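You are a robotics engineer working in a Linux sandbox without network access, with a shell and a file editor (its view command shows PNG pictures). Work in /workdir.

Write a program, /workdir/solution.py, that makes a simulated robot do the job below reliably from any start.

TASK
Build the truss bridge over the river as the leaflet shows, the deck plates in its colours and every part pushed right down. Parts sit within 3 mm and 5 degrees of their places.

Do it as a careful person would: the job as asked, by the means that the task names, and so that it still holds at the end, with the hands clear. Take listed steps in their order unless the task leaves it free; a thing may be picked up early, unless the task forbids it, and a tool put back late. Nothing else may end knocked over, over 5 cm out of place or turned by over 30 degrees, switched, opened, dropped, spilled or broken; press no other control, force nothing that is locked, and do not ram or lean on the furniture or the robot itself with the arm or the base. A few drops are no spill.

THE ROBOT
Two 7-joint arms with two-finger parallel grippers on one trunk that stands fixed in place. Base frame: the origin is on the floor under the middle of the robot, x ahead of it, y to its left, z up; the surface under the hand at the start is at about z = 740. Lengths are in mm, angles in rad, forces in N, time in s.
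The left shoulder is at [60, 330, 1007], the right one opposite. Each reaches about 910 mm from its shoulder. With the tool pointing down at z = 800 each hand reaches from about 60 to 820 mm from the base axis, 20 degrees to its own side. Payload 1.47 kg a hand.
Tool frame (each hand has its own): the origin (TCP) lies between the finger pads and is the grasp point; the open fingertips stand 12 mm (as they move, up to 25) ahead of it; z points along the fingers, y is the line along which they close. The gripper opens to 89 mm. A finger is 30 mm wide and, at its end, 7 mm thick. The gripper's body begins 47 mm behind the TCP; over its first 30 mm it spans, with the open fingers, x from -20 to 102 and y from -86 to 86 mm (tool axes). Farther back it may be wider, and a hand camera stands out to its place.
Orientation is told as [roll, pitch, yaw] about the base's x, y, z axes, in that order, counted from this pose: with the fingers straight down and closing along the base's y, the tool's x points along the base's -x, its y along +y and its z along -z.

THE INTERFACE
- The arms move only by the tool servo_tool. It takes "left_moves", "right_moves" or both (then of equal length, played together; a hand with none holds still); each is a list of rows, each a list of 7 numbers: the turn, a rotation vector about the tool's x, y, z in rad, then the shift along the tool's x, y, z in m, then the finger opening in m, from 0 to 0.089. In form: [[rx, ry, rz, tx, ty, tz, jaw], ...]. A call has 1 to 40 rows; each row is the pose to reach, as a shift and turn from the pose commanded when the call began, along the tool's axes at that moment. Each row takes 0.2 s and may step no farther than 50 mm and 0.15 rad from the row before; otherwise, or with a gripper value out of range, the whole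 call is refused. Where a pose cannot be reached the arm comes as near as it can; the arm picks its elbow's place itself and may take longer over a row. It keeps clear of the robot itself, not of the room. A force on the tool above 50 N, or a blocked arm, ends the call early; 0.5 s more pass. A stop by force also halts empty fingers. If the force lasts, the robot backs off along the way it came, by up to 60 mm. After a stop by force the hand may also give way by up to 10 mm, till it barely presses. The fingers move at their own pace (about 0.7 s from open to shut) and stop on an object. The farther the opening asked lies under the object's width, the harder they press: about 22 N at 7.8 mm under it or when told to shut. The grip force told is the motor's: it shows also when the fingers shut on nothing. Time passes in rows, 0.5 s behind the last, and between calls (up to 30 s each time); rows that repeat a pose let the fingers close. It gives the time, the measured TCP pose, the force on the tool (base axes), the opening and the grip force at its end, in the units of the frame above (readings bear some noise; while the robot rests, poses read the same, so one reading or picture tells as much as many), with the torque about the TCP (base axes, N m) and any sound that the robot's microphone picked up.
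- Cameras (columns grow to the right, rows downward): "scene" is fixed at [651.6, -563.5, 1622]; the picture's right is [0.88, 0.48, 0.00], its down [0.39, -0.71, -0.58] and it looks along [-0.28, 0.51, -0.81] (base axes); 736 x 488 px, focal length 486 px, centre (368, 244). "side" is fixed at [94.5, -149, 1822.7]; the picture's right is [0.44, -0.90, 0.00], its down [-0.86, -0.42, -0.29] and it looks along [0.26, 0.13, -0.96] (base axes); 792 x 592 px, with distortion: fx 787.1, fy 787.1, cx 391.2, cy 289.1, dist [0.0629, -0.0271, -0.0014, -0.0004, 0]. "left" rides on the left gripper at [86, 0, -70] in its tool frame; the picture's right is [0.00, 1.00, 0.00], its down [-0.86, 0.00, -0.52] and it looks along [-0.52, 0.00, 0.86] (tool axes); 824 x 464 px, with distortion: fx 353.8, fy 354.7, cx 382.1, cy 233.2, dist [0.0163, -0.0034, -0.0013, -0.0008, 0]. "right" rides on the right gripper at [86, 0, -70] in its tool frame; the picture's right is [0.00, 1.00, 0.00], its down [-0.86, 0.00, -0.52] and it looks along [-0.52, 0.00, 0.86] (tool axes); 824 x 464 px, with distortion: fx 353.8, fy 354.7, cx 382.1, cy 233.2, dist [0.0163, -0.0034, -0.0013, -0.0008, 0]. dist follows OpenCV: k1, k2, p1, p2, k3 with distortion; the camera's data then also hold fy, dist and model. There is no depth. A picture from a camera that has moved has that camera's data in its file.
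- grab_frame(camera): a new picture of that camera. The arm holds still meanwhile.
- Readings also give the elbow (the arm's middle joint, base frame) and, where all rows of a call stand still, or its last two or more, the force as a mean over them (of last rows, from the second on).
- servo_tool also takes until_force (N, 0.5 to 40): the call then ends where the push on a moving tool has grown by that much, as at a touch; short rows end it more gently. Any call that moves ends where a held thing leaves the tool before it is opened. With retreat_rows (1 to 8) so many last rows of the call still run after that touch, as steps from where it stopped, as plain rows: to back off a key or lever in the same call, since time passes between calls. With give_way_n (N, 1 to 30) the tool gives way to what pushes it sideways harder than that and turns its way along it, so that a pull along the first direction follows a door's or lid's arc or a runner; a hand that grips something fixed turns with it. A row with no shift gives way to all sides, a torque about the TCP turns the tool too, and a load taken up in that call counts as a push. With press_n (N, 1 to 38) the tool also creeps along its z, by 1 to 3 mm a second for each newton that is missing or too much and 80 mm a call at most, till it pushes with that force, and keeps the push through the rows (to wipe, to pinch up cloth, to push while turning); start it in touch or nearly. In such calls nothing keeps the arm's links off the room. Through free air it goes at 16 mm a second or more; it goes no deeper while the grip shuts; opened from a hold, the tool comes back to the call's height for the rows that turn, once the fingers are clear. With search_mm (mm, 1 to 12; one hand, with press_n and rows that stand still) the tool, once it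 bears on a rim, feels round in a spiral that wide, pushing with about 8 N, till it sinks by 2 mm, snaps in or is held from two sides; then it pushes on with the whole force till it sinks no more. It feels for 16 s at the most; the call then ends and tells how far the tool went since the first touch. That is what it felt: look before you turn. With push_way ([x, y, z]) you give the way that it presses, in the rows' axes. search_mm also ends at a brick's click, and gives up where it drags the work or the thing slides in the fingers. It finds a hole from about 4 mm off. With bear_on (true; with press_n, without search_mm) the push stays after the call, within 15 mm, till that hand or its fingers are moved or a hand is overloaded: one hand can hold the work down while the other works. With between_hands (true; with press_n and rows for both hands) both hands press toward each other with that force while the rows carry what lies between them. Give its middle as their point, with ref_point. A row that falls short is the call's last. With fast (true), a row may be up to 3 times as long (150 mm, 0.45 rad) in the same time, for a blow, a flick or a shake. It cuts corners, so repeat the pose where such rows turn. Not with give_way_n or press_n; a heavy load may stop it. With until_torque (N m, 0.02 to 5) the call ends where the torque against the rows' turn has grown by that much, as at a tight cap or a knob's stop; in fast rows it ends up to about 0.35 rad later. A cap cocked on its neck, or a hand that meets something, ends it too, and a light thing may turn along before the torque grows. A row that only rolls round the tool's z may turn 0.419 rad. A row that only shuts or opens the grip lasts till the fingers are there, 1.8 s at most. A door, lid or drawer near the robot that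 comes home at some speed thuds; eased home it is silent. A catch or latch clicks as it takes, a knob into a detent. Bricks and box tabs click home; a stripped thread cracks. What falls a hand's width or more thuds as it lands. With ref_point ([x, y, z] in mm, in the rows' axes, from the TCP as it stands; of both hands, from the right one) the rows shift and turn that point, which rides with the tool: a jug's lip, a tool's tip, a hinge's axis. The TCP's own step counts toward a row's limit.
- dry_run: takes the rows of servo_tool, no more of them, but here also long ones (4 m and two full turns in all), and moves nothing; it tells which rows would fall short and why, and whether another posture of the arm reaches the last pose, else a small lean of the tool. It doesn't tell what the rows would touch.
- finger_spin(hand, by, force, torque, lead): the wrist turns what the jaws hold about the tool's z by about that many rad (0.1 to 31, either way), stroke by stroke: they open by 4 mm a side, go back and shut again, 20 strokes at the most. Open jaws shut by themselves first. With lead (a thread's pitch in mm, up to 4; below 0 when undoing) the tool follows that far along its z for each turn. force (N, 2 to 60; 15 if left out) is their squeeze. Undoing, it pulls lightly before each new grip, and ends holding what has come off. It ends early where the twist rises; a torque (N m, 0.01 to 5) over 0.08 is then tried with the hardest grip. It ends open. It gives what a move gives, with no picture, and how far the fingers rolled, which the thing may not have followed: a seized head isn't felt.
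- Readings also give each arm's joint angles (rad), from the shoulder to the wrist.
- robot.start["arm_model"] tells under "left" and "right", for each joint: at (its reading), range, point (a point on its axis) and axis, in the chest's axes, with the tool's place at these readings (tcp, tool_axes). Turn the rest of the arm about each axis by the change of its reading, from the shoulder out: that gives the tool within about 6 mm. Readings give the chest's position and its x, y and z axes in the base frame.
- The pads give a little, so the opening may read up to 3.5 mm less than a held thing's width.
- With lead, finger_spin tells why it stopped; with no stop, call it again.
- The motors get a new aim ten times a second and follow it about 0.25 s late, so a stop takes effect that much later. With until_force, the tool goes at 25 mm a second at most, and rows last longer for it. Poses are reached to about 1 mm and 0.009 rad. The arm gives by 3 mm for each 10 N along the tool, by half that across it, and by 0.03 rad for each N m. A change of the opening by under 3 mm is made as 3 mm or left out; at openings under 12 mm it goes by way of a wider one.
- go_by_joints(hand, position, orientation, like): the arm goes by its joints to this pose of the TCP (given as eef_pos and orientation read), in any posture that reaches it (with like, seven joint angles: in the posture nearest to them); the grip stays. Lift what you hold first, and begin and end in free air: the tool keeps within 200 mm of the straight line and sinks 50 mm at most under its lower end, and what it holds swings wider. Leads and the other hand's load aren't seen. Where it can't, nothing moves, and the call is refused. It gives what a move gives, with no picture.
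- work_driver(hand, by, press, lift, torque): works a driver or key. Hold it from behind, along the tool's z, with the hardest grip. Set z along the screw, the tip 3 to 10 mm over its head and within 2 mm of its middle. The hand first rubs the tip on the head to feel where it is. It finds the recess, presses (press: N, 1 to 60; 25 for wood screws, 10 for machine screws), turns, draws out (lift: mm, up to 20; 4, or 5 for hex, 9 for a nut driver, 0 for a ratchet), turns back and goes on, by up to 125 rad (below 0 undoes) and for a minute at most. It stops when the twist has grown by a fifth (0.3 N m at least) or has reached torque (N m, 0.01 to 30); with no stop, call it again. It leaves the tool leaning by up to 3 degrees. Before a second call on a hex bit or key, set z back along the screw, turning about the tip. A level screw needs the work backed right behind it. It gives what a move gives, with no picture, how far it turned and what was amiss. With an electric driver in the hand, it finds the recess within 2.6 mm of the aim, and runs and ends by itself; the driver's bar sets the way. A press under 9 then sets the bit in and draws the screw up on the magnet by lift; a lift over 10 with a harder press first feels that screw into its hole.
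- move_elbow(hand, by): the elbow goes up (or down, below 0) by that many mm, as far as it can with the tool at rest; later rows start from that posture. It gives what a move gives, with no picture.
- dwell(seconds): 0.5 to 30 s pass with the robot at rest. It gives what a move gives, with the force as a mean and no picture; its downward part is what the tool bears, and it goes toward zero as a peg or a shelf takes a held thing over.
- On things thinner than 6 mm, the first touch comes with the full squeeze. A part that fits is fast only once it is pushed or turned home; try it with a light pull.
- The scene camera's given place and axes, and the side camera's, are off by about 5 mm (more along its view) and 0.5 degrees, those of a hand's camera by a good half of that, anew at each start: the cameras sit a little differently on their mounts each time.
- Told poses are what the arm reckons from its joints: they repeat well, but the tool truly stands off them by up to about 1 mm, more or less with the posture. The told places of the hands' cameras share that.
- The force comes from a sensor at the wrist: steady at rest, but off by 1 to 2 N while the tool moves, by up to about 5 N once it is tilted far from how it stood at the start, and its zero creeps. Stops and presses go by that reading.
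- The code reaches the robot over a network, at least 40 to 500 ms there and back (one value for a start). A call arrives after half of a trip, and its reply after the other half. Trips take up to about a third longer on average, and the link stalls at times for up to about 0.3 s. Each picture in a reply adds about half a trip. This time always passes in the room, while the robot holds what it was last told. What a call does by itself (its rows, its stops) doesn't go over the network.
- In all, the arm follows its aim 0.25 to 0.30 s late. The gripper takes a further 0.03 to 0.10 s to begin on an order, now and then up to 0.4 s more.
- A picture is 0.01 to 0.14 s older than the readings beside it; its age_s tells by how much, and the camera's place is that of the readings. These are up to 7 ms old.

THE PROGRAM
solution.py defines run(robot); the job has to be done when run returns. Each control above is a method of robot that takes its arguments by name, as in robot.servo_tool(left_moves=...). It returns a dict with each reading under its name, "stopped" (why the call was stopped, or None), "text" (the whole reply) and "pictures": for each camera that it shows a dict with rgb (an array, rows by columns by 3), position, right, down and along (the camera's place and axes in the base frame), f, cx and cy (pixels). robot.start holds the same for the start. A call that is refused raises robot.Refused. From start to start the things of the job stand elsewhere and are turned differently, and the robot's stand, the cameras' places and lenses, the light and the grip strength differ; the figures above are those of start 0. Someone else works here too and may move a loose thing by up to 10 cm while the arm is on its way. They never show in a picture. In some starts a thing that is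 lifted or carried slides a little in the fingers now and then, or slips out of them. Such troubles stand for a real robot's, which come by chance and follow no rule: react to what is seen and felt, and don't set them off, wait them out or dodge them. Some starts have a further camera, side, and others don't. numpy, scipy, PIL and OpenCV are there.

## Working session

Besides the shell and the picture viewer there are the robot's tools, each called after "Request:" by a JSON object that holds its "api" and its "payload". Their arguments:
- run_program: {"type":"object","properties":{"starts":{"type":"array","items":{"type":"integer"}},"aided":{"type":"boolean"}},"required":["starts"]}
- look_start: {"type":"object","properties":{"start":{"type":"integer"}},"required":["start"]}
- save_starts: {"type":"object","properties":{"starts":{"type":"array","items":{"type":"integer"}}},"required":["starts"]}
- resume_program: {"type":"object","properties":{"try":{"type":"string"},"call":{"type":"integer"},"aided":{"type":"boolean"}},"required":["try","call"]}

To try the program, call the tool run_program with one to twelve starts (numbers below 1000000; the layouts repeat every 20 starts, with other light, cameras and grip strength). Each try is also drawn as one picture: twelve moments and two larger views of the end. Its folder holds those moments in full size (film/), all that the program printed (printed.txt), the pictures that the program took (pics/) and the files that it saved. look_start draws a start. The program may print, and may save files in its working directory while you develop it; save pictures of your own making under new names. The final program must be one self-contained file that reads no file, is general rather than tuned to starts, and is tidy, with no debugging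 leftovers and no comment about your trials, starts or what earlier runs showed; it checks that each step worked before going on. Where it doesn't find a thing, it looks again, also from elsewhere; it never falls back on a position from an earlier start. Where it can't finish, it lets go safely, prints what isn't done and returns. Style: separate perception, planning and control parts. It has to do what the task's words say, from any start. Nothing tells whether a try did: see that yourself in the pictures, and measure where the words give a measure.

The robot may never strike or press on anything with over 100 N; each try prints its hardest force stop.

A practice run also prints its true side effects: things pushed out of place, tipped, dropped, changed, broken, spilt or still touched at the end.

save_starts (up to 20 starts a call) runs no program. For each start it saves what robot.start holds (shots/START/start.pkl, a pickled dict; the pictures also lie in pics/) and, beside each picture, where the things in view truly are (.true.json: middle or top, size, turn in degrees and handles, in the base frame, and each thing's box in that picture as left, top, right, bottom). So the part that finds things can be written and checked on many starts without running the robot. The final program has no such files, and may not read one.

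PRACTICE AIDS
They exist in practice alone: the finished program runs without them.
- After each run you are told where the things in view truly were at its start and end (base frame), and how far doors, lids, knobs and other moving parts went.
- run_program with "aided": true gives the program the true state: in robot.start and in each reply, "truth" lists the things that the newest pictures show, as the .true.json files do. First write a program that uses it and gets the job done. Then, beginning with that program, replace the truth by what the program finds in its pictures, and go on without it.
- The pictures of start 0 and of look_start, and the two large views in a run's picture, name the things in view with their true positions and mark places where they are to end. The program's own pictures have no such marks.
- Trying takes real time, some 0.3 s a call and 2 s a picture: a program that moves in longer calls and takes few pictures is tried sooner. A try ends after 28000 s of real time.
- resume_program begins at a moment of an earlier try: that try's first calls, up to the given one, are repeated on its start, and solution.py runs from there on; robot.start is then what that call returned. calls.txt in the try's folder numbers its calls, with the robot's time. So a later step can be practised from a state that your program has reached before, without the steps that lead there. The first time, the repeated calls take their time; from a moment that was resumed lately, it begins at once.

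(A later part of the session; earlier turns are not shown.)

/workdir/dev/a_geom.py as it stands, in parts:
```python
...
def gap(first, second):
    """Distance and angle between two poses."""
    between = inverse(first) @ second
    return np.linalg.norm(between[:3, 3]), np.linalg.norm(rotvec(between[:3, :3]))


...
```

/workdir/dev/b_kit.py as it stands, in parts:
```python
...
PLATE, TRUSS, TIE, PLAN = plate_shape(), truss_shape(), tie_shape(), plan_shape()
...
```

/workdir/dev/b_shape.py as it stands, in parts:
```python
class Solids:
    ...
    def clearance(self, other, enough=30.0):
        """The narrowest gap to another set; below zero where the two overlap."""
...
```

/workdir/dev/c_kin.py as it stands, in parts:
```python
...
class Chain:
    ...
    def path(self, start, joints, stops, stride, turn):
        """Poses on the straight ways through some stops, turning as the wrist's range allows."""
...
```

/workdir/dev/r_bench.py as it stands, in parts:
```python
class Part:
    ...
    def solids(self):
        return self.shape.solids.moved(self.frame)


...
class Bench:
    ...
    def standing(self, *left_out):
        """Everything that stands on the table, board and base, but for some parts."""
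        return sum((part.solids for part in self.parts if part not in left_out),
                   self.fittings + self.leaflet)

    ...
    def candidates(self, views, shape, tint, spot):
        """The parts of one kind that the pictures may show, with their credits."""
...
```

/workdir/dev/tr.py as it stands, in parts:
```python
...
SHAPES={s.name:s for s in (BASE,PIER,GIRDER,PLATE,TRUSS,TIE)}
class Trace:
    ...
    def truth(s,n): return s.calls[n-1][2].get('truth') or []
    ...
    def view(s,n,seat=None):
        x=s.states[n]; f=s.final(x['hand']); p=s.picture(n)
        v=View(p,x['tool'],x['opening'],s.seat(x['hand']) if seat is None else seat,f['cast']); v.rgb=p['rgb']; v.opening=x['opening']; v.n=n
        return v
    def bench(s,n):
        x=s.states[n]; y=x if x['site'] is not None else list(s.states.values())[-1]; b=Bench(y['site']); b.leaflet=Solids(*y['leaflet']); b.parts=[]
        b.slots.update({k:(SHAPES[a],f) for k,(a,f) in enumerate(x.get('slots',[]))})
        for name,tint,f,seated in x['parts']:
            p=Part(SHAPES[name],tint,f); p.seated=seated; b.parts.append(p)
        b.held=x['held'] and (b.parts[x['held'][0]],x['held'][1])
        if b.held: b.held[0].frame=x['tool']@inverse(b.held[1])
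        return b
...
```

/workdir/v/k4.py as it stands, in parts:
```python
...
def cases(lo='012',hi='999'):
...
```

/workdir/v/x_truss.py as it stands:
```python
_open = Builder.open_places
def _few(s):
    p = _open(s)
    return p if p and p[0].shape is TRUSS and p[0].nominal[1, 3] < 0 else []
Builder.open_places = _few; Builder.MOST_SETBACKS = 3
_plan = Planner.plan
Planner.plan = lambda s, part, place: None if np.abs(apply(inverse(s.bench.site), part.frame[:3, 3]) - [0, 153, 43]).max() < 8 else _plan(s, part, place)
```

Request:
{"api": "resume_program", "payload": {"try": "014_start201", "call": 310, "aided": true}}

```text
start 201: the program ran to its end; ended at 689 s after 56 calls; force stops 0; side effects: none; picture: runs/015_start201/film.png
truly, at the start (base frame, mm): bridge pier middle [374.0, 345.0, 780.0], turned -176.0 degrees; bridge pier middle [282.0, -210.0, 780.0], turned 149.0 degrees; pegged girder middle [269.0, 10.0, 760.0], turned -90.0 degrees; deck plate middle [429.0, -379.0, 753.0], turned 115.0 degrees; deck plate middle [305.0, 345.0, 756.0], turned -90.0 degrees; deck plate middle [443.0, 342.0, 756.0], turned -151.0 degrees; deck plate middle [560.0, -305.0, 753.0], turned -126.0 degrees; deck plate middle [337.0, -334.0, 756.0], turned 59.0 degrees; deck plate middle [586.0, 287.0, 745.0], turned 70.0 degrees; side truss middle [473.0, 10.0, 798.0], turned -90.0 degrees; side truss middle [523.0, 10.0, 798.0], turned -90.0 degrees; notched tie middle [346.0, 237.0, 759.0], turned 107.0 degrees; notched tie middle [320.0, 277.0, 759.0], turned -90.0 degrees; notched tie middle [370.0, -221.0, 759.0], turned 38.0 degrees; bridge leaflet middle [673.0, -5.0, 873.0], turned -88.0 degrees; red plug middle [496.0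, -519.0, 747.0], turned -1.0 degrees
truly, at the end (base frame, mm): bridge pier middle [370.0, 114.0, 785.0], turned 90.0 degrees; bridge pier middle [370.0, -96.0, 785.0], turned 90.0 degrees; pegged girder middle [371.0, 10.0, 814.0], turned 90.0 degrees; deck plate middle [371.0, -100.0, 820.0], turned -90.0 degrees; deck plate middle [371.0, 76.0, 820.0], turned 90.0 degrees; deck plate middle [371.0, 31.0, 820.0], turned 90.0 degrees; deck plate middle [370.0, -12.0, 820.0], turned 90.0 degrees; deck plate middle [371.0, -56.0, 820.0], turned -90.0 degrees; deck plate middle [371.0, 120.0, 820.0], turned 90.0 degrees; side truss middle [339.0, 9.0, 839.0], turned 90.0 degrees; side truss middle [523.0, 10.0, 798.0], turned -90.0 degrees; notched tie middle [346.0, 237.0, 759.0], turned 107.0 degrees; notched tie middle [320.0, 277.0, 759.0], turned -90.0 degrees; notched tie middle [370.0, -221.0, 759.0], turned 38.0 degrees; red plug middle [496.0, -519.0, 747.0], turned -1.0 degrees; green plug middle [466.0, -619.0, 747.0], turned -1.0 degrees
689 Not done:
```

```bash
cd /workdir; cat runs/015_start201/out.txt | grep -v " known " | cut -c1-200; tail -n +25 v/o6.txt
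```

```text
   0.0 #0 Move right wood truss at [ 349.5 -446.   742.3] tilt 90.0 pick [ 382.  -449.7  759.3] [-0.0, -0.0, -1.0] jaw 89 None
 584.6 #2   confirm True 0.62 wood truss at [ 354.5 -445.6  742.8] tilt 90.0 | err [-0.5  0.4 -0.2] truetilt 90
 590.5 #6   follow True 0.47 wood truss at [ 354.5 -445.6  741.1] tilt 89.7 | err [-0.5  0.4 -1.9] truetilt 90
 594.0 #7   picked 74.8 27.7 to [ 349.9 -449.6  742.8]
 595.7 #9   follow True 0.57 wood truss at [ 349.5 -445.7  774. ] tilt 90.0 | err [-0.5  0.3 -1. ] truetilt 90
 602.1 #11   lowered -1.0 F [0.2, -0.4, 0.3] off [ 0.8  0.  -1. ] [-0.1  0.1  0.1]
 606.8 #16   confirm True 0.64 wood truss at [ 350.8 -446.   742.8] tilt 90.0 | err [-0.2 -0.  -0.2] truetilt 90
 606.8 #16 Move right wood truss at [ 350.8 -446.   742.8] tilt 90.0 | err [-0.2 -0.  -0.2] truetilt 90 pick [ 394.5 -457.   768.2] [0.37, 0.65, -0.66] jaw 21 None
 611.5 #18   confirm True 0.61 wood truss at [ 351.4 -447.2  742.8] tilt 90.0 | err [ 0.4 -1.2 -0.2] truetilt 90
 617.3 #22   follow True 0.57 wood truss at [ 351.7 -447.2  742.3] tilt 90.2 | err [-0.3 -0.2 -0.7] truetilt 90
 620.4 #23   picked 9.6 28.1 to [339.3   9.9 842.2]
 627.8 #25   follow True 0.70 wood truss at [339.   11.4 869. ] tilt 0.6 | err [-0.  -0.6 -0. ] truetilt 0
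 633.4 #27   lowered 0.6 F [0.4, 0.0, 0.5] off [0.1 0.3 0.6] [ 0.2 -0.3  0.3]
 638.5 #32   confirm True 0.60 wood truss at [339.5  10.3 838.7] tilt 0.0 | err [ 0.5 -0.7 -0.3] truetilt 0
 638.5 #32 Move left wood truss at [339.5  10.3 838.7] tilt 0.0 | err [ 0.5 -0.7 -0.3] truetilt 0 pick [339.5  10.3 885.3] [0.0, 0.0, -1.0] jaw 24 the truss at (0, -31) on the base
 642.6 #33    elbow [0.02, -0.77, 1.38, 2.69, 0.54, 0.1, -1.93] [0.79, -0.28, 0.43, 2.58, -1.3, 0.42, -0.58]
 650.5 #36   confirm True 0.79 wood truss at [339.6  11.5 838.7] tilt 0.0 | err [ 0.6  0.5 -0.3] truetilt 0
 657.9 #40   follow True 0.78 wood truss at [339.6   9.4 839.2] tilt 0.8 | err [ 0.6 -0.6  0.2] truetilt 0
 660.2 #41   picked 5.6 27.4 to [339.3   9.9 842.2]
 667.2 #44   follow True 0.78 wood truss at [338.6   8.6 869.3] tilt 0.3 | err [0.6 0.6 0.3] truetilt 0
 667.2 #44    seated wood pier at [370.  114.7 784.8] tilt 0.0 | err [ 0.  -0.3 -0.2] truetilt 0
 667.2 #44    seated wood pier at [371.3 -95.2 784.9] tilt 0.0 | err [ 1.3 -0.2 -0.1] truetilt 0
 672.2 #46   lowered 0.4 F [0.4, 1.3, 0.9] off [-0.1 -0.2  0.4] [ 0.1 -0.1 -0.2]
 673.4 #47   pressed {} [ 1.5 -0.2  0.1] F [-1.6, 4.3, 10.8]
 673.4 #48   follow True 0.80 wood truss at [341.    9.8 839.4] tilt 0.4 | err [1.  0.8 0.4] truetilt 1
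 673.4 #48   seats True [[1.7, 0.2, 1.2], [0.9, 0.2, -0.2]]
 680.0 #53   follow True 0.74 wood truss at [340.    9.7 839.7] tilt 0.1 | err [1.  0.7 0.7] truetilt 0
 680.0 #53   seats True [[0.7, -0.1, 0.8], [0.2, -0.1, 0.8]]
 680.0 #53    seated wood truss at [340.    9.7 839.6] tilt 0.1 | err [1.  0.7 0.6] truetilt 0
 681.9 #54    elbow [-0.15, -0.57, 0.98, 2.3, 0.5, 1.23, 2.15] [0.35, -0.35, 0.58, 2.33, 0.21, 1.12, 2.38]
 688.8 #56 PRINT Not done: the truss at (0, 31) on the base, the tie at (-75, 0) on the base, the tie at (75, 0) on the base, the tie at (0, 0) on the base
 688.8 #56 cpu 16
205 301 truss []
205 354 tie ['tie 0.53 [21. 13. 15.]']
205 411 tie ['tie 0.49 [  70. -136.  -10.]']
208 134 plate ['tie 0.89 [11.  8. 15.]']
208 296 truss ['pier 0.54 [ 67. 124.  58.]']
208 343 tie ['tie 0.70 [38. -5. 15.]', 'plate 0.48 [37. 40. 72.]']
208 359 tie ['tie 0.83 [-9. 20. 15.]', 'plate 0.69 [-18.   3.  23.]']
```

```bash
cd /workdir && export OMP_NUM_THREADS=1 OPENBLAS_NUM_THREADS=1 && python v/res.py 013_start202 275 v/x_truss.py
```

```text
2147 solution.py
```

Request:
{"api": "resume_program", "payload": {"try": "013_start202", "call": 275, "aided": true}}

```text
start 202: the program ran to its end; ended at 738 s after 51 calls; force stops 0; side effects: none; picture: runs/016_start202/film.png
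truly, at the start (base frame, mm): bridge pier middle [497.0, 259.0, 780.0], turned -84.0 degrees; bridge pier middle [264.0, -231.0, 780.0], turned -24.0 degrees; pegged girder middle [269.0, 60.0, 760.0], turned -90.0 degrees; deck plate middle [387.0, -146.0, 756.0], turned -49.0 degrees; deck plate middle [326.0, 424.0, 756.0], turned -100.0 degrees; deck plate middle [395.0, 395.0, 756.0], turned -90.0 degrees; deck plate middle [426.0, -310.0, 756.0], turned 89.0 degrees; deck plate middle [338.0, -333.0, 752.0], turned 84.0 degrees; deck plate middle [521.0, 421.0, 756.0], turned 40.0 degrees; side truss middle [473.0, 60.0, 798.0], turned -90.0 degrees; side truss middle [523.0, 60.0, 798.0], turned -90.0 degrees; notched tie middle [320.0, 278.0, 759.0], turned -90.0 degrees; notched tie middle [320.0, 327.0, 759.0], turned -90.0 degrees; notched tie middle [250.0, -336.0, 748.0], turned 72.0 degrees; river base middle [370.0, 60.0, 758.0], turned -90.0 degrees; bridge project board middle [395.0, 60.0, 752.0], turned -90.0 degrees
truly, at the end (base frame, mm): bridge pier middle [371.0, 164.0, 785.0], turned -90.0 degrees; bridge pier middle [371.0, -46.0, 785.0], turned -90.0 degrees; pegged girder middle [371.0, 60.0, 814.0], turned 90.0 degrees; deck plate middle [372.0, -50.0, 820.0], turned 92.0 degrees; deck plate middle [372.0, 126.0, 820.0], turned 91.0 degrees; deck plate middle [372.0, 82.0, 820.0], turned -90.0 degrees; deck plate middle [372.0, 38.0, 820.0], turned -90.0 degrees; deck plate middle [372.0, -6.0, 820.0], turned -90.0 degrees; deck plate middle [371.0, 169.0, 820.0], turned -90.0 degrees; side truss middle [340.0, 58.0, 839.0], turned -90.0 degrees; side truss middle [523.0, 60.0, 798.0], turned -90.0 degrees; notched tie middle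 [320.0, 278.0, 759.0], turned -90.0 degrees; notched tie middle [320.0, 327.0, 759.0], turned -90.0 degrees; notched tie middle [250.0, -336.0, 748.0], turned 72.0 degrees; red plug middle [496.0, -469.0, 747.0], turned -1.0 degrees; green plug middle [466.0, -569.0, 747.0], turned -1.0 degrees
738 Not done:
```

```bash
cd /workdir; cat runs/016_start202/out.txt | grep -v " known " | cut -c1-200; tail -n +32 v/o6.txt
```

```text
 586.1 #1    elbow [1.54, -0.44, -0.61, 2.5, -0.29, 1.03, -2.0] [1.37, -0.4, -0.46, 2.51, -0.2, 1.01, -2.07]
 593.1 #6    elbow [1.04, -0.67, -0.39, 2.79, 0.19, 0.73, -1.1] [0.92, -0.65, -0.27, 2.79, 0.3, 0.75, -1.19]
 597.7 #8   confirm True 0.79 wood tie at [318.2 328.6 758.9] tilt 0.0 | err [-1.8  1.6 -0.1] truetilt 0
 597.7 #8   confirm True 0.79 wood tie at [318.6 279.4 758.9] tilt 0.0 | err [-1.4  1.4 -0.1] truetilt 0
 597.7 #8   candidates truss wood False 4s [('0.21', [471.0, 61.0, 801.0]), ('0.21', [343.0, 60.0, 842.0]), ('0.15', [472.0, 92.0, 793.0]), ('0.13', [472.0, 28.0, 793.0]), ('0.10', [340.0, 92.0, 845.0
 597.7 #8   confirm True 0.80 wood tie at [318.2 328.6 758.9] tilt 0.0 | err [-1.8  1.6 -0.1] truetilt 0
 597.7 #8   confirm True 0.79 wood tie at [318.6 279.4 758.9] tilt 0.0 | err [-1.4  1.4 -0.1] truetilt 0
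 597.7 #8   candidates truss wood True 23s [('0.73', [430.0, 66.0, 790.0]), ('0.65', [429.0, 98.0, 790.0]), ('0.61', [429.0, 130.0, 790.0]), ('0.38', [430.0, 80.0, 789.0]), ('0.36', [429.0, 112.0, 790
 597.7 #8 Move right wood truss at [431.9  66.1 787.5] tilt 39.6 | err [-0.1  1.1 -0.5] truetilt 40 pick [436.7  43.9 810.2] [0.04, 0.42, -0.91] jaw 21 None
 637.1 #11   confirm True 0.60 wood truss at [432.3  64.2 788. ] tilt 37.9 | err [ 0.3 -0.8 -0. ] truetilt 40
 644.2 #15   follow True 0.63 wood truss at [431.9  63.9 787.6] tilt 39.4 | err [-0.1 -1.1 -0.4] truetilt 40
 648.2 #16   picked 9.6 27.6 to [340.2  60.2 842.4]
 656.9 #19   follow True 0.61 wood truss at [340.8  60.  869.3] tilt 1.3 | err [ 0.8 -0.   0.3] truetilt 0
 664.0 #21   lowered -0.2 F [-0.9, -0.1, 0.0] off [-0.4 -0.3 -0.2] [ 0.2 -0.2  0.2]
 669.6 #26   confirm True 0.64 wood truss at [339.8  59.9 838.8] tilt 0.0 | err [-0.2 -0.1 -0.2] truetilt 0
 669.6 #26 Move left wood truss at [339.8  59.9 838.8] tilt 0.0 | err [-0.2 -0.1 -0.2] truetilt 0 pick [339.8  59.9 885.4] [0.0, 0.0, -1.0] jaw 24 the truss at (0, -31) on the base
 677.2 #28    elbow [0.47, -0.8, -0.67, 2.46, -0.47, 1.39, -1.51] [-0.04, -0.62, -0.3, 2.48, -0.18, 1.27, -1.8]
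 681.0 #30   confirm True 0.72 wood truss at [339.6  59.6 838.9] tilt 0.0 | err [-0.4 -0.4 -0.1] truetilt 0
 687.4 #34   follow True 0.79 wood truss at [339.8  59.4 839.4] tilt 0.4 | err [-0.2 -0.6  0.4] truetilt 0
 690.3 #35   picked 5.8 27.8 to [340.2  60.2 842.4]
 697.6 #38   follow True 0.79 wood truss at [340.   59.5 869.5] tilt 0.2 | err [0.  0.5 0.5] truetilt 0
 697.6 #38    seated wood pier at [370.2 165.8 784.9] tilt 0.0 | err [-0.8 -0.2 -0.1] truetilt 0
 697.6 #38    seated wood pier at [371.8 -44.6 784.8] tilt 0.0 | err [ 0.8 -0.6 -0.2] truetilt 0
 702.7 #40   lowered 6.4 F [0.9, -0.5, 1.1] off [ 0.1 -1.   6.4] [ 0.1 -0.2  0.1]
 720.2 #41    TXT the left tool went since the first touch: [0.4, -1.3, -1.4]
 720.2 #41   pressed {'search_mm': 3} [ 1.2 -1.3 -1.3] F [0.5, 3.5, 7.5]
 721.6 #42   pressed {} [-0.3 -0.3  0. ] F [0.0, 4.5, 10.0]
 721.6 #43   follow True 0.79 wood truss at [341.1  58.5 839.4] tilt 0.3 | err [0.1 0.5 0.4] truetilt 0
 721.6 #43   seats True [[1.3, -1.8, 0.6], [1.2, -1.8, 0.4]]
 728.8 #48   follow True 0.72 wood truss at [340.4  58.5 838.2] tilt 0.1 | err [ 0.4  0.5 -0.8] truetilt 0
 728.8 #48   seats True [[0.4, -1.9, -0.7], [0.5, -1.9, -0.7]]
 728.8 #48    seated wood truss at [340.4  58.5 838.2] tilt 0.1 | err [ 0.4  0.5 -0.8] truetilt 0
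 731.2 #49    elbow [-0.03, -0.65, 0.79, 2.41, 0.48, 1.26, 2.05] [0.47, -0.47, 0.39, 2.43, 0.2, 1.16, 2.31]
 738.3 #51 PRINT Not done: the truss at (0, 31) on the base, the tie at (-75, 0) on the base, the tie at (75, 0) on the base, the tie at (0, 0) on the base
 738.3 #51 cpu 44
212 91 girder []
212 170 plate ['tie 0.64 [ 46. 193. -12.]']
212 205 plate ['tie 0.72 [ 16. 176.   3.]']
213 96 girder []
213 218 plate ['tie 0.53 [ 82. 193. -10.]']
213 318 tie ['tie 0.57 [ 5. -5. 13.]']
213 335 tie ['tie 0.69 [176. -89.   1.]', 'plate 0.51 [47.  4. 71.]']
217 277 tie []
217 296 tie ['tie 0.60 [-38.  -4.  13.]']
218 93 girder []
218 151 plate ['tie 0.68 [43.  4. 23.]']
218 243 plate []
218 348 truss ['tie 0.53 [21.  2. 16.]', 'plate 0.50 [ 5. -1. 28.]']
218 432 tie ['tie 0.64 [48.  2. 15.]']
218 447 tie ['tie 0.74 [ 9.  9. 13.]']
```

```bash
cd /workdir && export OMP_NUM_THREADS=1 OPENBLAS_NUM_THREADS=1 && cat > v/k8.py <<'E'
import sys,re; sys.path.insert(0,'dev'); sys.path.insert(0,'v')
from tr import *
from k4 import cases
last=None; out=[]
for run,n,part,tint in cases('012','014')[int(sys.argv[1])::2]:
    if run!=last: T=Trace(run); last=run
    N=[m for m in T.states if m>n][:3]; b=T.bench(N[-1]); views=[T.view(m) for m in N]
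    name,kw,r=T.calls[n-1]; p=np.array(r[('left' if 'left_moves' in kw else 'right')+'_eef_pos'])
    kinds={(TIE,'wood'),(SHAPES[part],tint)}|({(PLATE,'yellow')} if part in('tie','truss') else set())
    for sh,t in kinds:
        if sh is TRUSS: continue
        tr=[np.array(t_['centre']) for m in N for t_ in T.truth(m) if sh.name in t_['name']]; kept=[]
        for w,q in b.candidates(views,sh,t,p):
            if w>0.48 and q.solids.clearance(b.standing())>-5 and all(gap(q.frame,o.frame)[0]>10 for o in b.parts+kept):
                e=min([np.linalg.norm(q.frame[:3,3]-c) for c in tr],default=99); kept.append(q); out.append((run,N,sh.name,t,q.frame,w,e))
    pickle.dump(out,open(f'v/fp{sys.argv[1]}.pkl','wb'))
E
(python v/k8.py 0 > v/o0.txt 2>&1 &); (python v/k8.py 1 > v/o1.txt 2>&1 &); sleep 570; cat v/o0.txt v/o1.txt; pgrep -f k8.py
```

```text
7237
7239
```

```bash
cd /workdir && pgrep -af k8.py; ls -la v/*.pkl 2>/dev/null; ls; ls dev v; wc -l dev/*.py; cat mk.sh
```

```text
-rw-r--r-- 1 agent agent    8158 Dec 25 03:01 v/cal006.pkl
-rw-r--r-- 1 agent agent 6240191 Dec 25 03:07 v/colours.pkl
-rw-r--r-- 1 agent agent    5926 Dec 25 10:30 v/fp0.pkl
-rw-r--r-- 1 agent agent    7006 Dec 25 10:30 v/fp1.pkl
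-rw-r--r-- 1 agent agent    2521 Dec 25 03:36 v/leaflets.pkl
-rw-r--r-- 1 agent agent  220944 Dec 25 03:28 v/t2_0.pkl
-rw-r--r-- 1 agent agent  267594 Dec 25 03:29 v/t2_1.pkl
dev
dev_bak5
dev_bak6
dev_bak7
mk.sh
mont.py
pics
runs
shots
solution.py
start0
t.py
tools_truth.py
v
dev:
a_geom.py
b_kit.py
b_shape.py
c_kin.py
d_ctl.py
data.py
e1.py
e2.py
e3.py
e4.py
e5.py
e6.py
e7.py
e_plan.py
g_build.py
p_view.py
q_find.py
r_bench.py
tr.py
xlib.py
xlib2.py
z_dev.py

v:
a.png
b.png
c.png
c1.py
c2.py
c3.py
c4.py
c5.py
c6.py
c_base.png
c_girder.png
c_leaf.png
c_leaf2.png
c_leaf3.png
c_leaf4.png
c_pier.png
c_pier2.png
c_plate.png
c_tie.png
c_truss.png
c_truss2.png
c_truss3.png
cal006.pkl
colours.pkl
drops.py
ed1.py
ed2.py
fin.py
fp0.pkl
fp1.pkl
k1.py
k2.py
k3.py
k4.py
k5.py
k6.py
k7.py
k8.py
leaflets.pkl
lg.sh
m1.py
m2.py
m3.py
m4.py
m_left_0.png
m_left_12.png
m_left_16.png
m_left_4.png
m_left_8.png
m_right_0.png
m_right_12.png
m_right_16.png
m_right_4.png
m_right_8.png
m_scene_0.png
m_scene_12.png
m_scene_16.png
m_scene_4.png
m_scene_8.png
m_side_0.png
m_side_12.png
m_side_16.png
m_side_4.png
m_side_8.png
o0.txt
o1.txt
o6.txt
ortho.py
res.py
s0_left.png
s0_right.png
s0_scene.png
s0_side.png
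s1.py
s2.py
s3.py
s4.py
s6_left.png
s6_right.png
s6_scene.png
s6_side.png
sub.py
sweep.py
t1.py
t2.py
t2_0.pkl
t2_1.pkl
t3.py
t4.py
t5.py
t6.py
t7.py
t8.py
t8b.py
t9.py
x_truss.py
    97 dev/a_geom.py
   118 dev/b_kit.py
   141 dev/b_shape.py
   114 dev/c_kin.py
    98 dev/d_ctl.py
    53 dev/data.py
    15 dev/e1.py
    49 dev/e2.py
    29 dev/e3.py
    32 dev/e4.py
    69 dev/e5.py
   102 dev/e6.py
    23 dev/e7.py
   424 dev/e_plan.py
   376 dev/g_build.py
   193 dev/p_view.py
   230 dev/q_find.py
   251 dev/r_bench.py
    45 dev/tr.py
    51 dev/xlib.py
    22 dev/xlib2.py
   105 dev/z_dev.py
  2637 total
#!/bin/bash
cd /workdir/dev
cat a_geom.py b_shape.py b_kit.py p_view.py q_find.py r_bench.py c_kin.py e_plan.py d_ctl.py g_build.py > ../solution.py
[ "$1" = dev ] && cat z_dev.py >> ../solution.py
cd ..; python -c "import solution" && wc -l solution.py
```

```bash
cd /workdir && cat dev/a_geom.py dev/b_shape.py dev/b_kit.py
```

```text
import functools
import itertools
from collections import Counter

import cv2
import numpy as np
from scipy.spatial.transform import Rotation

HANDS = ("left", "right")
EX, EY, EZ = np.eye(3)
FINGERS_DOWN = np.diag([-1.0, 1.0, -1.0])


# ----------------------------------------------------------------------------
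# Geometry. A pose is a 4 x 4 matrix; lengths are in mm.
# ----------------------------------------------------------------------------

def rot(vector):
    return cv2.Rodrigues(np.asarray(vector, float))[0]


def rotvec(matrix):
    return Rotation.from_matrix(matrix).as_rotvec()


def pose(position=(0, 0, 0), axes=None):
    result = np.eye(4)
    result[:3, 3] = position
    if axes is not None:
        result[:3, :3] = axes
    return result


def poses(positions, axes):
    result = np.tile(np.eye(4), (len(axes), 1, 1))
    result[:, :3, 3], result[:, :3, :3] = positions, axes
    return result


def inverse(frame):
    return pose(-frame[:3, :3].T @ frame[:3, 3], frame[:3, :3].T)


def apply(frame, points):
    return np.asarray(points, float) @ frame[:3, :3].T + frame[:3, 3]


def shifted(frame, shift):
    return pose(frame[:3, 3] + shift, frame[:3, :3])


def nudged(frame, twist):
    """The frame after a shift (twist[:3]) and a turn (twist[3:]) in its own axes."""
    return frame @ pose(twist[:3], rot(twist[3:]))


def gap(first, second):
    """Distance and angle between two poses."""
    between = inverse(first) @ second
    return np.linalg.norm(between[:3, 3]), np.linalg.norm(rotvec(between[:3, :3]))


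def unit(vectors):
    vectors = np.asarray(vectors, float)
    return vectors / np.maximum(np.linalg.norm(vectors, axis=-1, keepdims=True), 1e-12)


def wrap(angle):
    return (angle + np.pi) % (2 * np.pi) - np.pi


def align(start, end):
    """The smallest rotation that takes one direction to another."""
    axis = np.cross(start, end)
    return rot(unit(axis) * np.arctan2(np.linalg.norm(axis), np.dot(start, end)))


def grid(*steps):
    return np.array(list(itertools.product(*steps)), float)


def upper_face(frame):
    """Which of a frame's six axis directions points most nearly up."""
    heights = frame[2, :3]
    axis = np.argmax(np.abs(heights))
    return np.sign(heights[axis]) * np.eye(3)[axis]


def tool_axes(yaw, pitch=0.0, roll=0.0):
    return rot(EZ * yaw) @ rot(EY * pitch) @ rot(EX * roll) @ FINGERS_DOWN


def yaw_and_lean(axes):
    """Splits tool axes into a yaw and a lean (a level rotation vector) applied after it."""
    lean = align(-EZ, axes[:, 2])
    level = lean.T @ axes @ FINGERS_DOWN
    return np.arctan2(level[1, 0], level[0, 0]), rotvec(lean)


class Solids:
    """A set of boxes, each given by a pose and half its size."""

    CORNERS = np.array(list(itertools.product((-1.0, 1.0), repeat=3)))

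    def __init__(self, frames=(), halves=()):
        self.frames = np.reshape(frames, (-1, 4, 4))
        self.halves = np.reshape(halves, (-1, 3))

    @staticmethod
    def spanning(*spans):
        """Upright boxes, each given as (x0, x1, y0, y1, z0, z1)."""
        spans = np.reshape(spans, (-1, 3, 2)).astype(float)
        return Solids([pose(span.mean(1)) for span in spans], np.abs(np.diff(spans)) / 2)

    def __add__(self, other):
        return Solids(np.concatenate([self.frames, other.frames]),
                      np.concatenate([self.halves, other.halves]))

    def __getitem__(self, index):
        return Solids(self.frames[index], self.halves[index])

    def moved(self, frame):
        return Solids(frame @ self.frames, self.halves)

    def grown(self, margin):
        return Solids(self.frames, self.halves + margin)

    def corners(self):
        local = self.CORNERS * self.halves[:, None]
        return local @ self.frames[:, :3, :3].transpose(0, 2, 1) + self.frames[:, None, :3, 3]

    def hide(self, points, eye):
        """Which of the points cannot be seen from the eye."""
        axes, centres = self.frames[:, :3, :3], self.frames[:, None, :3, 3]
        start = (points - centres) @ axes
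        ray = (eye - centres) @ axes - start + 1e-9
        middle, width = -start / ray, np.abs(self.halves[:, None] / ray)
        enter, leave = (middle - width).max(2), (middle + width).min(2)
        return ((leave > np.maximum(enter, 0)) & (enter < 1)).any(0)

    def height(self, points):
        """The highest top of these upright boxes over each of the points."""
        local = (points - self.frames[:, None, :3, 3]) @ self.frames[:, :3, :2]
        over = (np.abs(local) < self.halves[:, None, :2]).all(2)
        return np.where(over, (self.frames[:, 2, 3] + self.halves[:, 2])[:, None], -np.inf).max(0)

    def clearance(self, other, enough=30.0):
        """The narrowest gap to another set; below zero where the two overlap."""
        apart = other.frames[None, :, :3, 3] - self.frames[:, None, :3, 3]
        mine, theirs = (np.einsum("nij,nj->ni", np.abs(s.frames[:, :3, :3]), s.halves)
                        for s in (self, other))
        i, j = np.nonzero((np.abs(apart) - mine[:, None] - theirs[None]).max(2) < enough)
        if not len(i):
            return enough
        first = self.frames[i, :3, :3].transpose(0, 2, 1)
        second = other.frames[j, :3, :3].transpose(0, 2, 1)
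        crossed = unit(np.cross(first[:, :, None], second[:, None]).reshape(-1, 9, 3))
        ways = np.concatenate([first, second, crossed], 1).transpose(0, 2, 1)
        gaps = (np.abs(apart[i, j, None] @ ways) - self.halves[i, None] @ np.abs(first @ ways)
                - other.halves[j, None] @ np.abs(second @ ways))[:, 0]
        gaps[np.linalg.norm(ways, axis=1) < 0.99] = -np.inf
        return min(enough, gaps.max(1).min())


class Shape:
    """A rigid thing: its solids and sample points on the edges that a camera sees."""

    def __init__(self, name, size, spacing):
        self.name, self.size, self.spacing = name, np.array(size, float), spacing
        self.solids = Solids()
        self.samples = np.zeros((0, 4, 3))
        self.rounded = np.zeros(0, bool)

    def line(self, start, end, face, other_face, rounded=False):
        """An edge between two faces. A rounded one shows only in the outline."""
        count = max(1, round(np.linalg.norm(np.subtract(end, start)) / self.spacing))
        shares = (np.arange(count)[:, None] + 0.5) / count
        along = unit(np.subtract(end, start))
        rows = [(point, along, face, other_face) for point in start + shares * (end - start)]
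        self.samples = np.concatenate([self.samples, rows])
        self.rounded = np.r_[self.rounded, [rounded] * count]

    def erase(self, point, radius):
        kept = np.linalg.norm(self.samples[:, 0] - point, axis=1) > radius
        self.samples, self.rounded = self.samples[kept], self.rounded[kept]

    def mark(self, corners, face):
        """A closed outline on a face, such as a rim or a painted border."""
        corners = np.array(corners, float)
        for start, end in zip(corners, np.roll(corners, -1, 0)):
            self.line(start, end, face, face)

    def box(self, centre, size, slope=0.0):
        frame, half = pose(centre, rot(-EY * slope)), np.array(size) / 2
        self.solids += Solids(frame, half)
        for axis, first, second in itertools.product(range(3), (-1, 1), (-1, 1)):
            along, a, b = np.roll(np.eye(3), -axis, 0) * [[1], [first], [second]]
            start, end = apply(frame, [(a + b - along) * half, (a + b + along) * half])
            self.line(start, end, frame[:3, :3] @ a, frame[:3, :3] @ b)

    def slot(self, x, z, length, width):
        self.mark([(x + a * length / 2, b * width / 2, z)
                   for a, b in ((1, 1), (1, -1), (-1, -1), (-1, 1))], EZ)

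    def hole(self, x, y, radius, thickness):
        for side in (-1, 1):
            self.mark([x, y, side * thickness / 2] + radius * spokes(12), side * EZ)

    def peg(self, foot, height, radius=2.5, taper=2.5):
        self.solids += Solids(pose(foot + EZ * height / 2), [0.7 * radius, 0.7 * radius, height / 2])
        rim = radius * spokes(12) + foot
        shoulder = rim + EZ * (height - taper)
        faces = unit(spokes(12) + np.roll(spokes(12), -1, 0))
        for k, face in enumerate(faces):
            self.line(rim[k], rim[(k + 1) % 12], face, face)
            self.line(rim[k], shoulder[k], face, faces[k - 1], rounded=True)
        self.mark(radius / 2 * spokes(8) + foot + EZ * height, EZ)

    def edges(self, frame, eye, creases=True):
        """The edge points that face the eye, their directions and, in the outline, the way out."""
        eye = apply(inverse(frame), eye)
        points, along, face, other_face = self.samples.transpose(1, 0, 2)
        sight = unit(eye - points)
        facing = np.array([(sight * face).sum(1), (sight * other_face).sum(1)])
        outline = (facing.max(0) > 0) & (facing.min(0) <= 0)
        shown = np.where(self.rounded, outline, facing.max(0) > 0.02)
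        if not creases:
            shown &= outline | (face == other_face).all(1)
        outward = face + other_face
        shown[shown] = ~self.solids.hide(points[shown] + 0.2 * outward[shown], eye)
        turn = frame[:3, :3].T
        return (apply(frame, points[shown]), along[shown] @ turn,
                (outward * outline[:, None])[shown] @ turn)


def spokes(count):
    angles = 2 * np.pi * np.arange(count) / count
    return np.c_[np.cos(angles), np.sin(angles), np.zeros(count)]


# ----------------------------------------------------------------------------
# The kit. A part's x runs along it, its y across it and its z up as it is built in.
# ----------------------------------------------------------------------------

TABLE_HEIGHT = 740.0
BOARD_THICKNESS = 11.0
PIER_PLACES = (-105, 105)
PLATE_PLACES = (-110, -66, -22, 22, 66, 110)
TRUSS_PLACES = (-31, 31)
TIE_PLACES = (-75, 0, 75)
PLATE_TINTS = ("red", "yellow", "blue")
PLAN_SCALE = 0.578
PLAN_ON_LEAFLET = pose(axes=rot(EX * np.pi / 3)) @ pose((98, 48, 0))


def base_shape():
    shape = Shape("base", (320, 110, 14), 5.0)
    shape.solids = Solids(pose(), shape.size / 2)
    shape.slot(0, 7, 320, 110)
    for x in (-80, 80):
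        shape.line(np.array([x, -55, 7]), np.array([x, 55, 7]), EZ, EZ)
    for x in PIER_PLACES:
        shape.slot(x, 7, 16, 52)
    return shape


def pier_shape():
    shape = Shape("pier", (88, 32, 40), 2.0)
    shape.box((0, 0, 0), shape.size)
    shape.box((0, 0, -24.5), (50, 14, 9))
    shape.peg(20 * EZ, 9, 3.0)
    for x in TRUSS_PLACES:
        shape.slot(x, 20, 9, 23)
    return shape


def girder_shape():
    shape = Shape("girder", (270, 46, 10), 4.0)
    shape.box((0, 0, 0), shape.size)
    for x in PIER_PLACES:
        shape.hole(x, 0, 3.2, 10)
    for x, y in itertools.product(PLATE_PLACES, (-14, 14)):
        shape.peg(np.array([x, y, 5]), 8)
    return shape


def plate_shape():
    shape = Shape("plate", (42, 50, 10), 1.5)
    shape.box((0, 0, 0), shape.size)
    for y in (-14, 14):
        shape.hole(0, y, 2.9, 10)
    return shape


def truss_shape():
    shape = Shape("truss", (270, 6, 75), 2.5)
    for k in range(8):
        shape.box((32 * (k - 3.5), 0, 0), (71, 2, 9), (-1) ** k * np.arctan2(56, 32))
    shape.box((0, 0, -33), (270, 6, 9))
    shape.box((0, 0, 33), (200, 6, 9))
    for x in PIER_PLACES:
        shape.box((x, 0, -43.5), (20, 6, 12))
    for x, side in itertools.product(TIE_PLACES, (-1, 1)):
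        shape.box((x + 10.1 * side, 0, 40), (4.6, 6, 5))
        shape.erase((x + 7.8 * side, 0, 37.5), 3.5)
        shape.line(np.array([x + 6.4 * side, -3, 40.5]), np.array([x + 6.4 * side, 3, 40.5]), EZ, -side * EX)
    return shape


def tie_shape():
    shape = Shape("tie", (88, 12, 16), 1.5)
    shape.box((0, 0, 0), shape.size)
    for x, side in itertools.product(TRUSS_PLACES, (-1, 1)):
        shape.erase((x, 6 * side, -8), 4.4)
        corners = [np.array([x + a, 6 * side, z]) for a, z in ((-4, -8), (-3.5, -2), (3.5, -2), (4, -8))]
        for start, end in zip(corners, corners[1:]):
            shape.line(start, end, side * EY, side * EY)
        shape.line(np.array([x + 4.5 * side, -5, -8]), np.array([x + 4.5 * side, 5, -8]), -EZ, -EZ)
    return shape


def plan_shape():
    """The leaflet's drawing of the bridge from above."""
    shape = Shape("plan", PLAN_SCALE * BASE.size * [1, 1, 0.01], 3.0)
    shape.box((0, 0, 0), shape.size)
    return shape


BASE, PIER, GIRDER = base_shape(), pier_shape(), girder_shape()
PLATE, TRUSS, TIE, PLAN = plate_shape(), truss_shape(), tie_shape(), plan_shape()

WIDEST = 89.0
CAMERA_SEAT = np.array([86.0, 0.0, -70.0])
CAMERA_SIGHT = unit([-0.52, 0.0, 0.86])


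def finger_reach(opening):
    """How far the fingertips stand ahead of the TCP; they swing on 55 mm links."""
    return np.sqrt(55 ** 2 - (opening / 2 - 9) ** 2) - 30


def fingers(opening):
    tip, spans = finger_reach(opening), []
    for side, (half, inner, outer, front, back) in itertools.product((-1, 1), (
            (15, 0, 7, 0, 40), (16, 0, 17, 5.5, 45), (19, 3, 25, 41, 56), (19, 8, 33, 48, 72))):
        spans.append((-half, half, side * (opening / 2 + inner), side * (opening / 2 + outer),
                      tip - back, tip - front))
    return Solids.spanning(*spans)


def gripper(opening):
    """The fingers with their links, the camera, the gripper's body and the wrist."""
    tip, half = finger_reach(opening), min(86, 58 + 0.37 * opening)
    return fingers(opening) + Solids.spanning(
        (-20, 20, 10 - half, half - 10, -77, tip - 55), (-20, 20, -half, half, -85, tip - 61),
        (20, 104, -45, 45, -110, -47), (-45, 45, -55, 55, -160, -70), (-55, 55, -55, 55, -290, -160))
```

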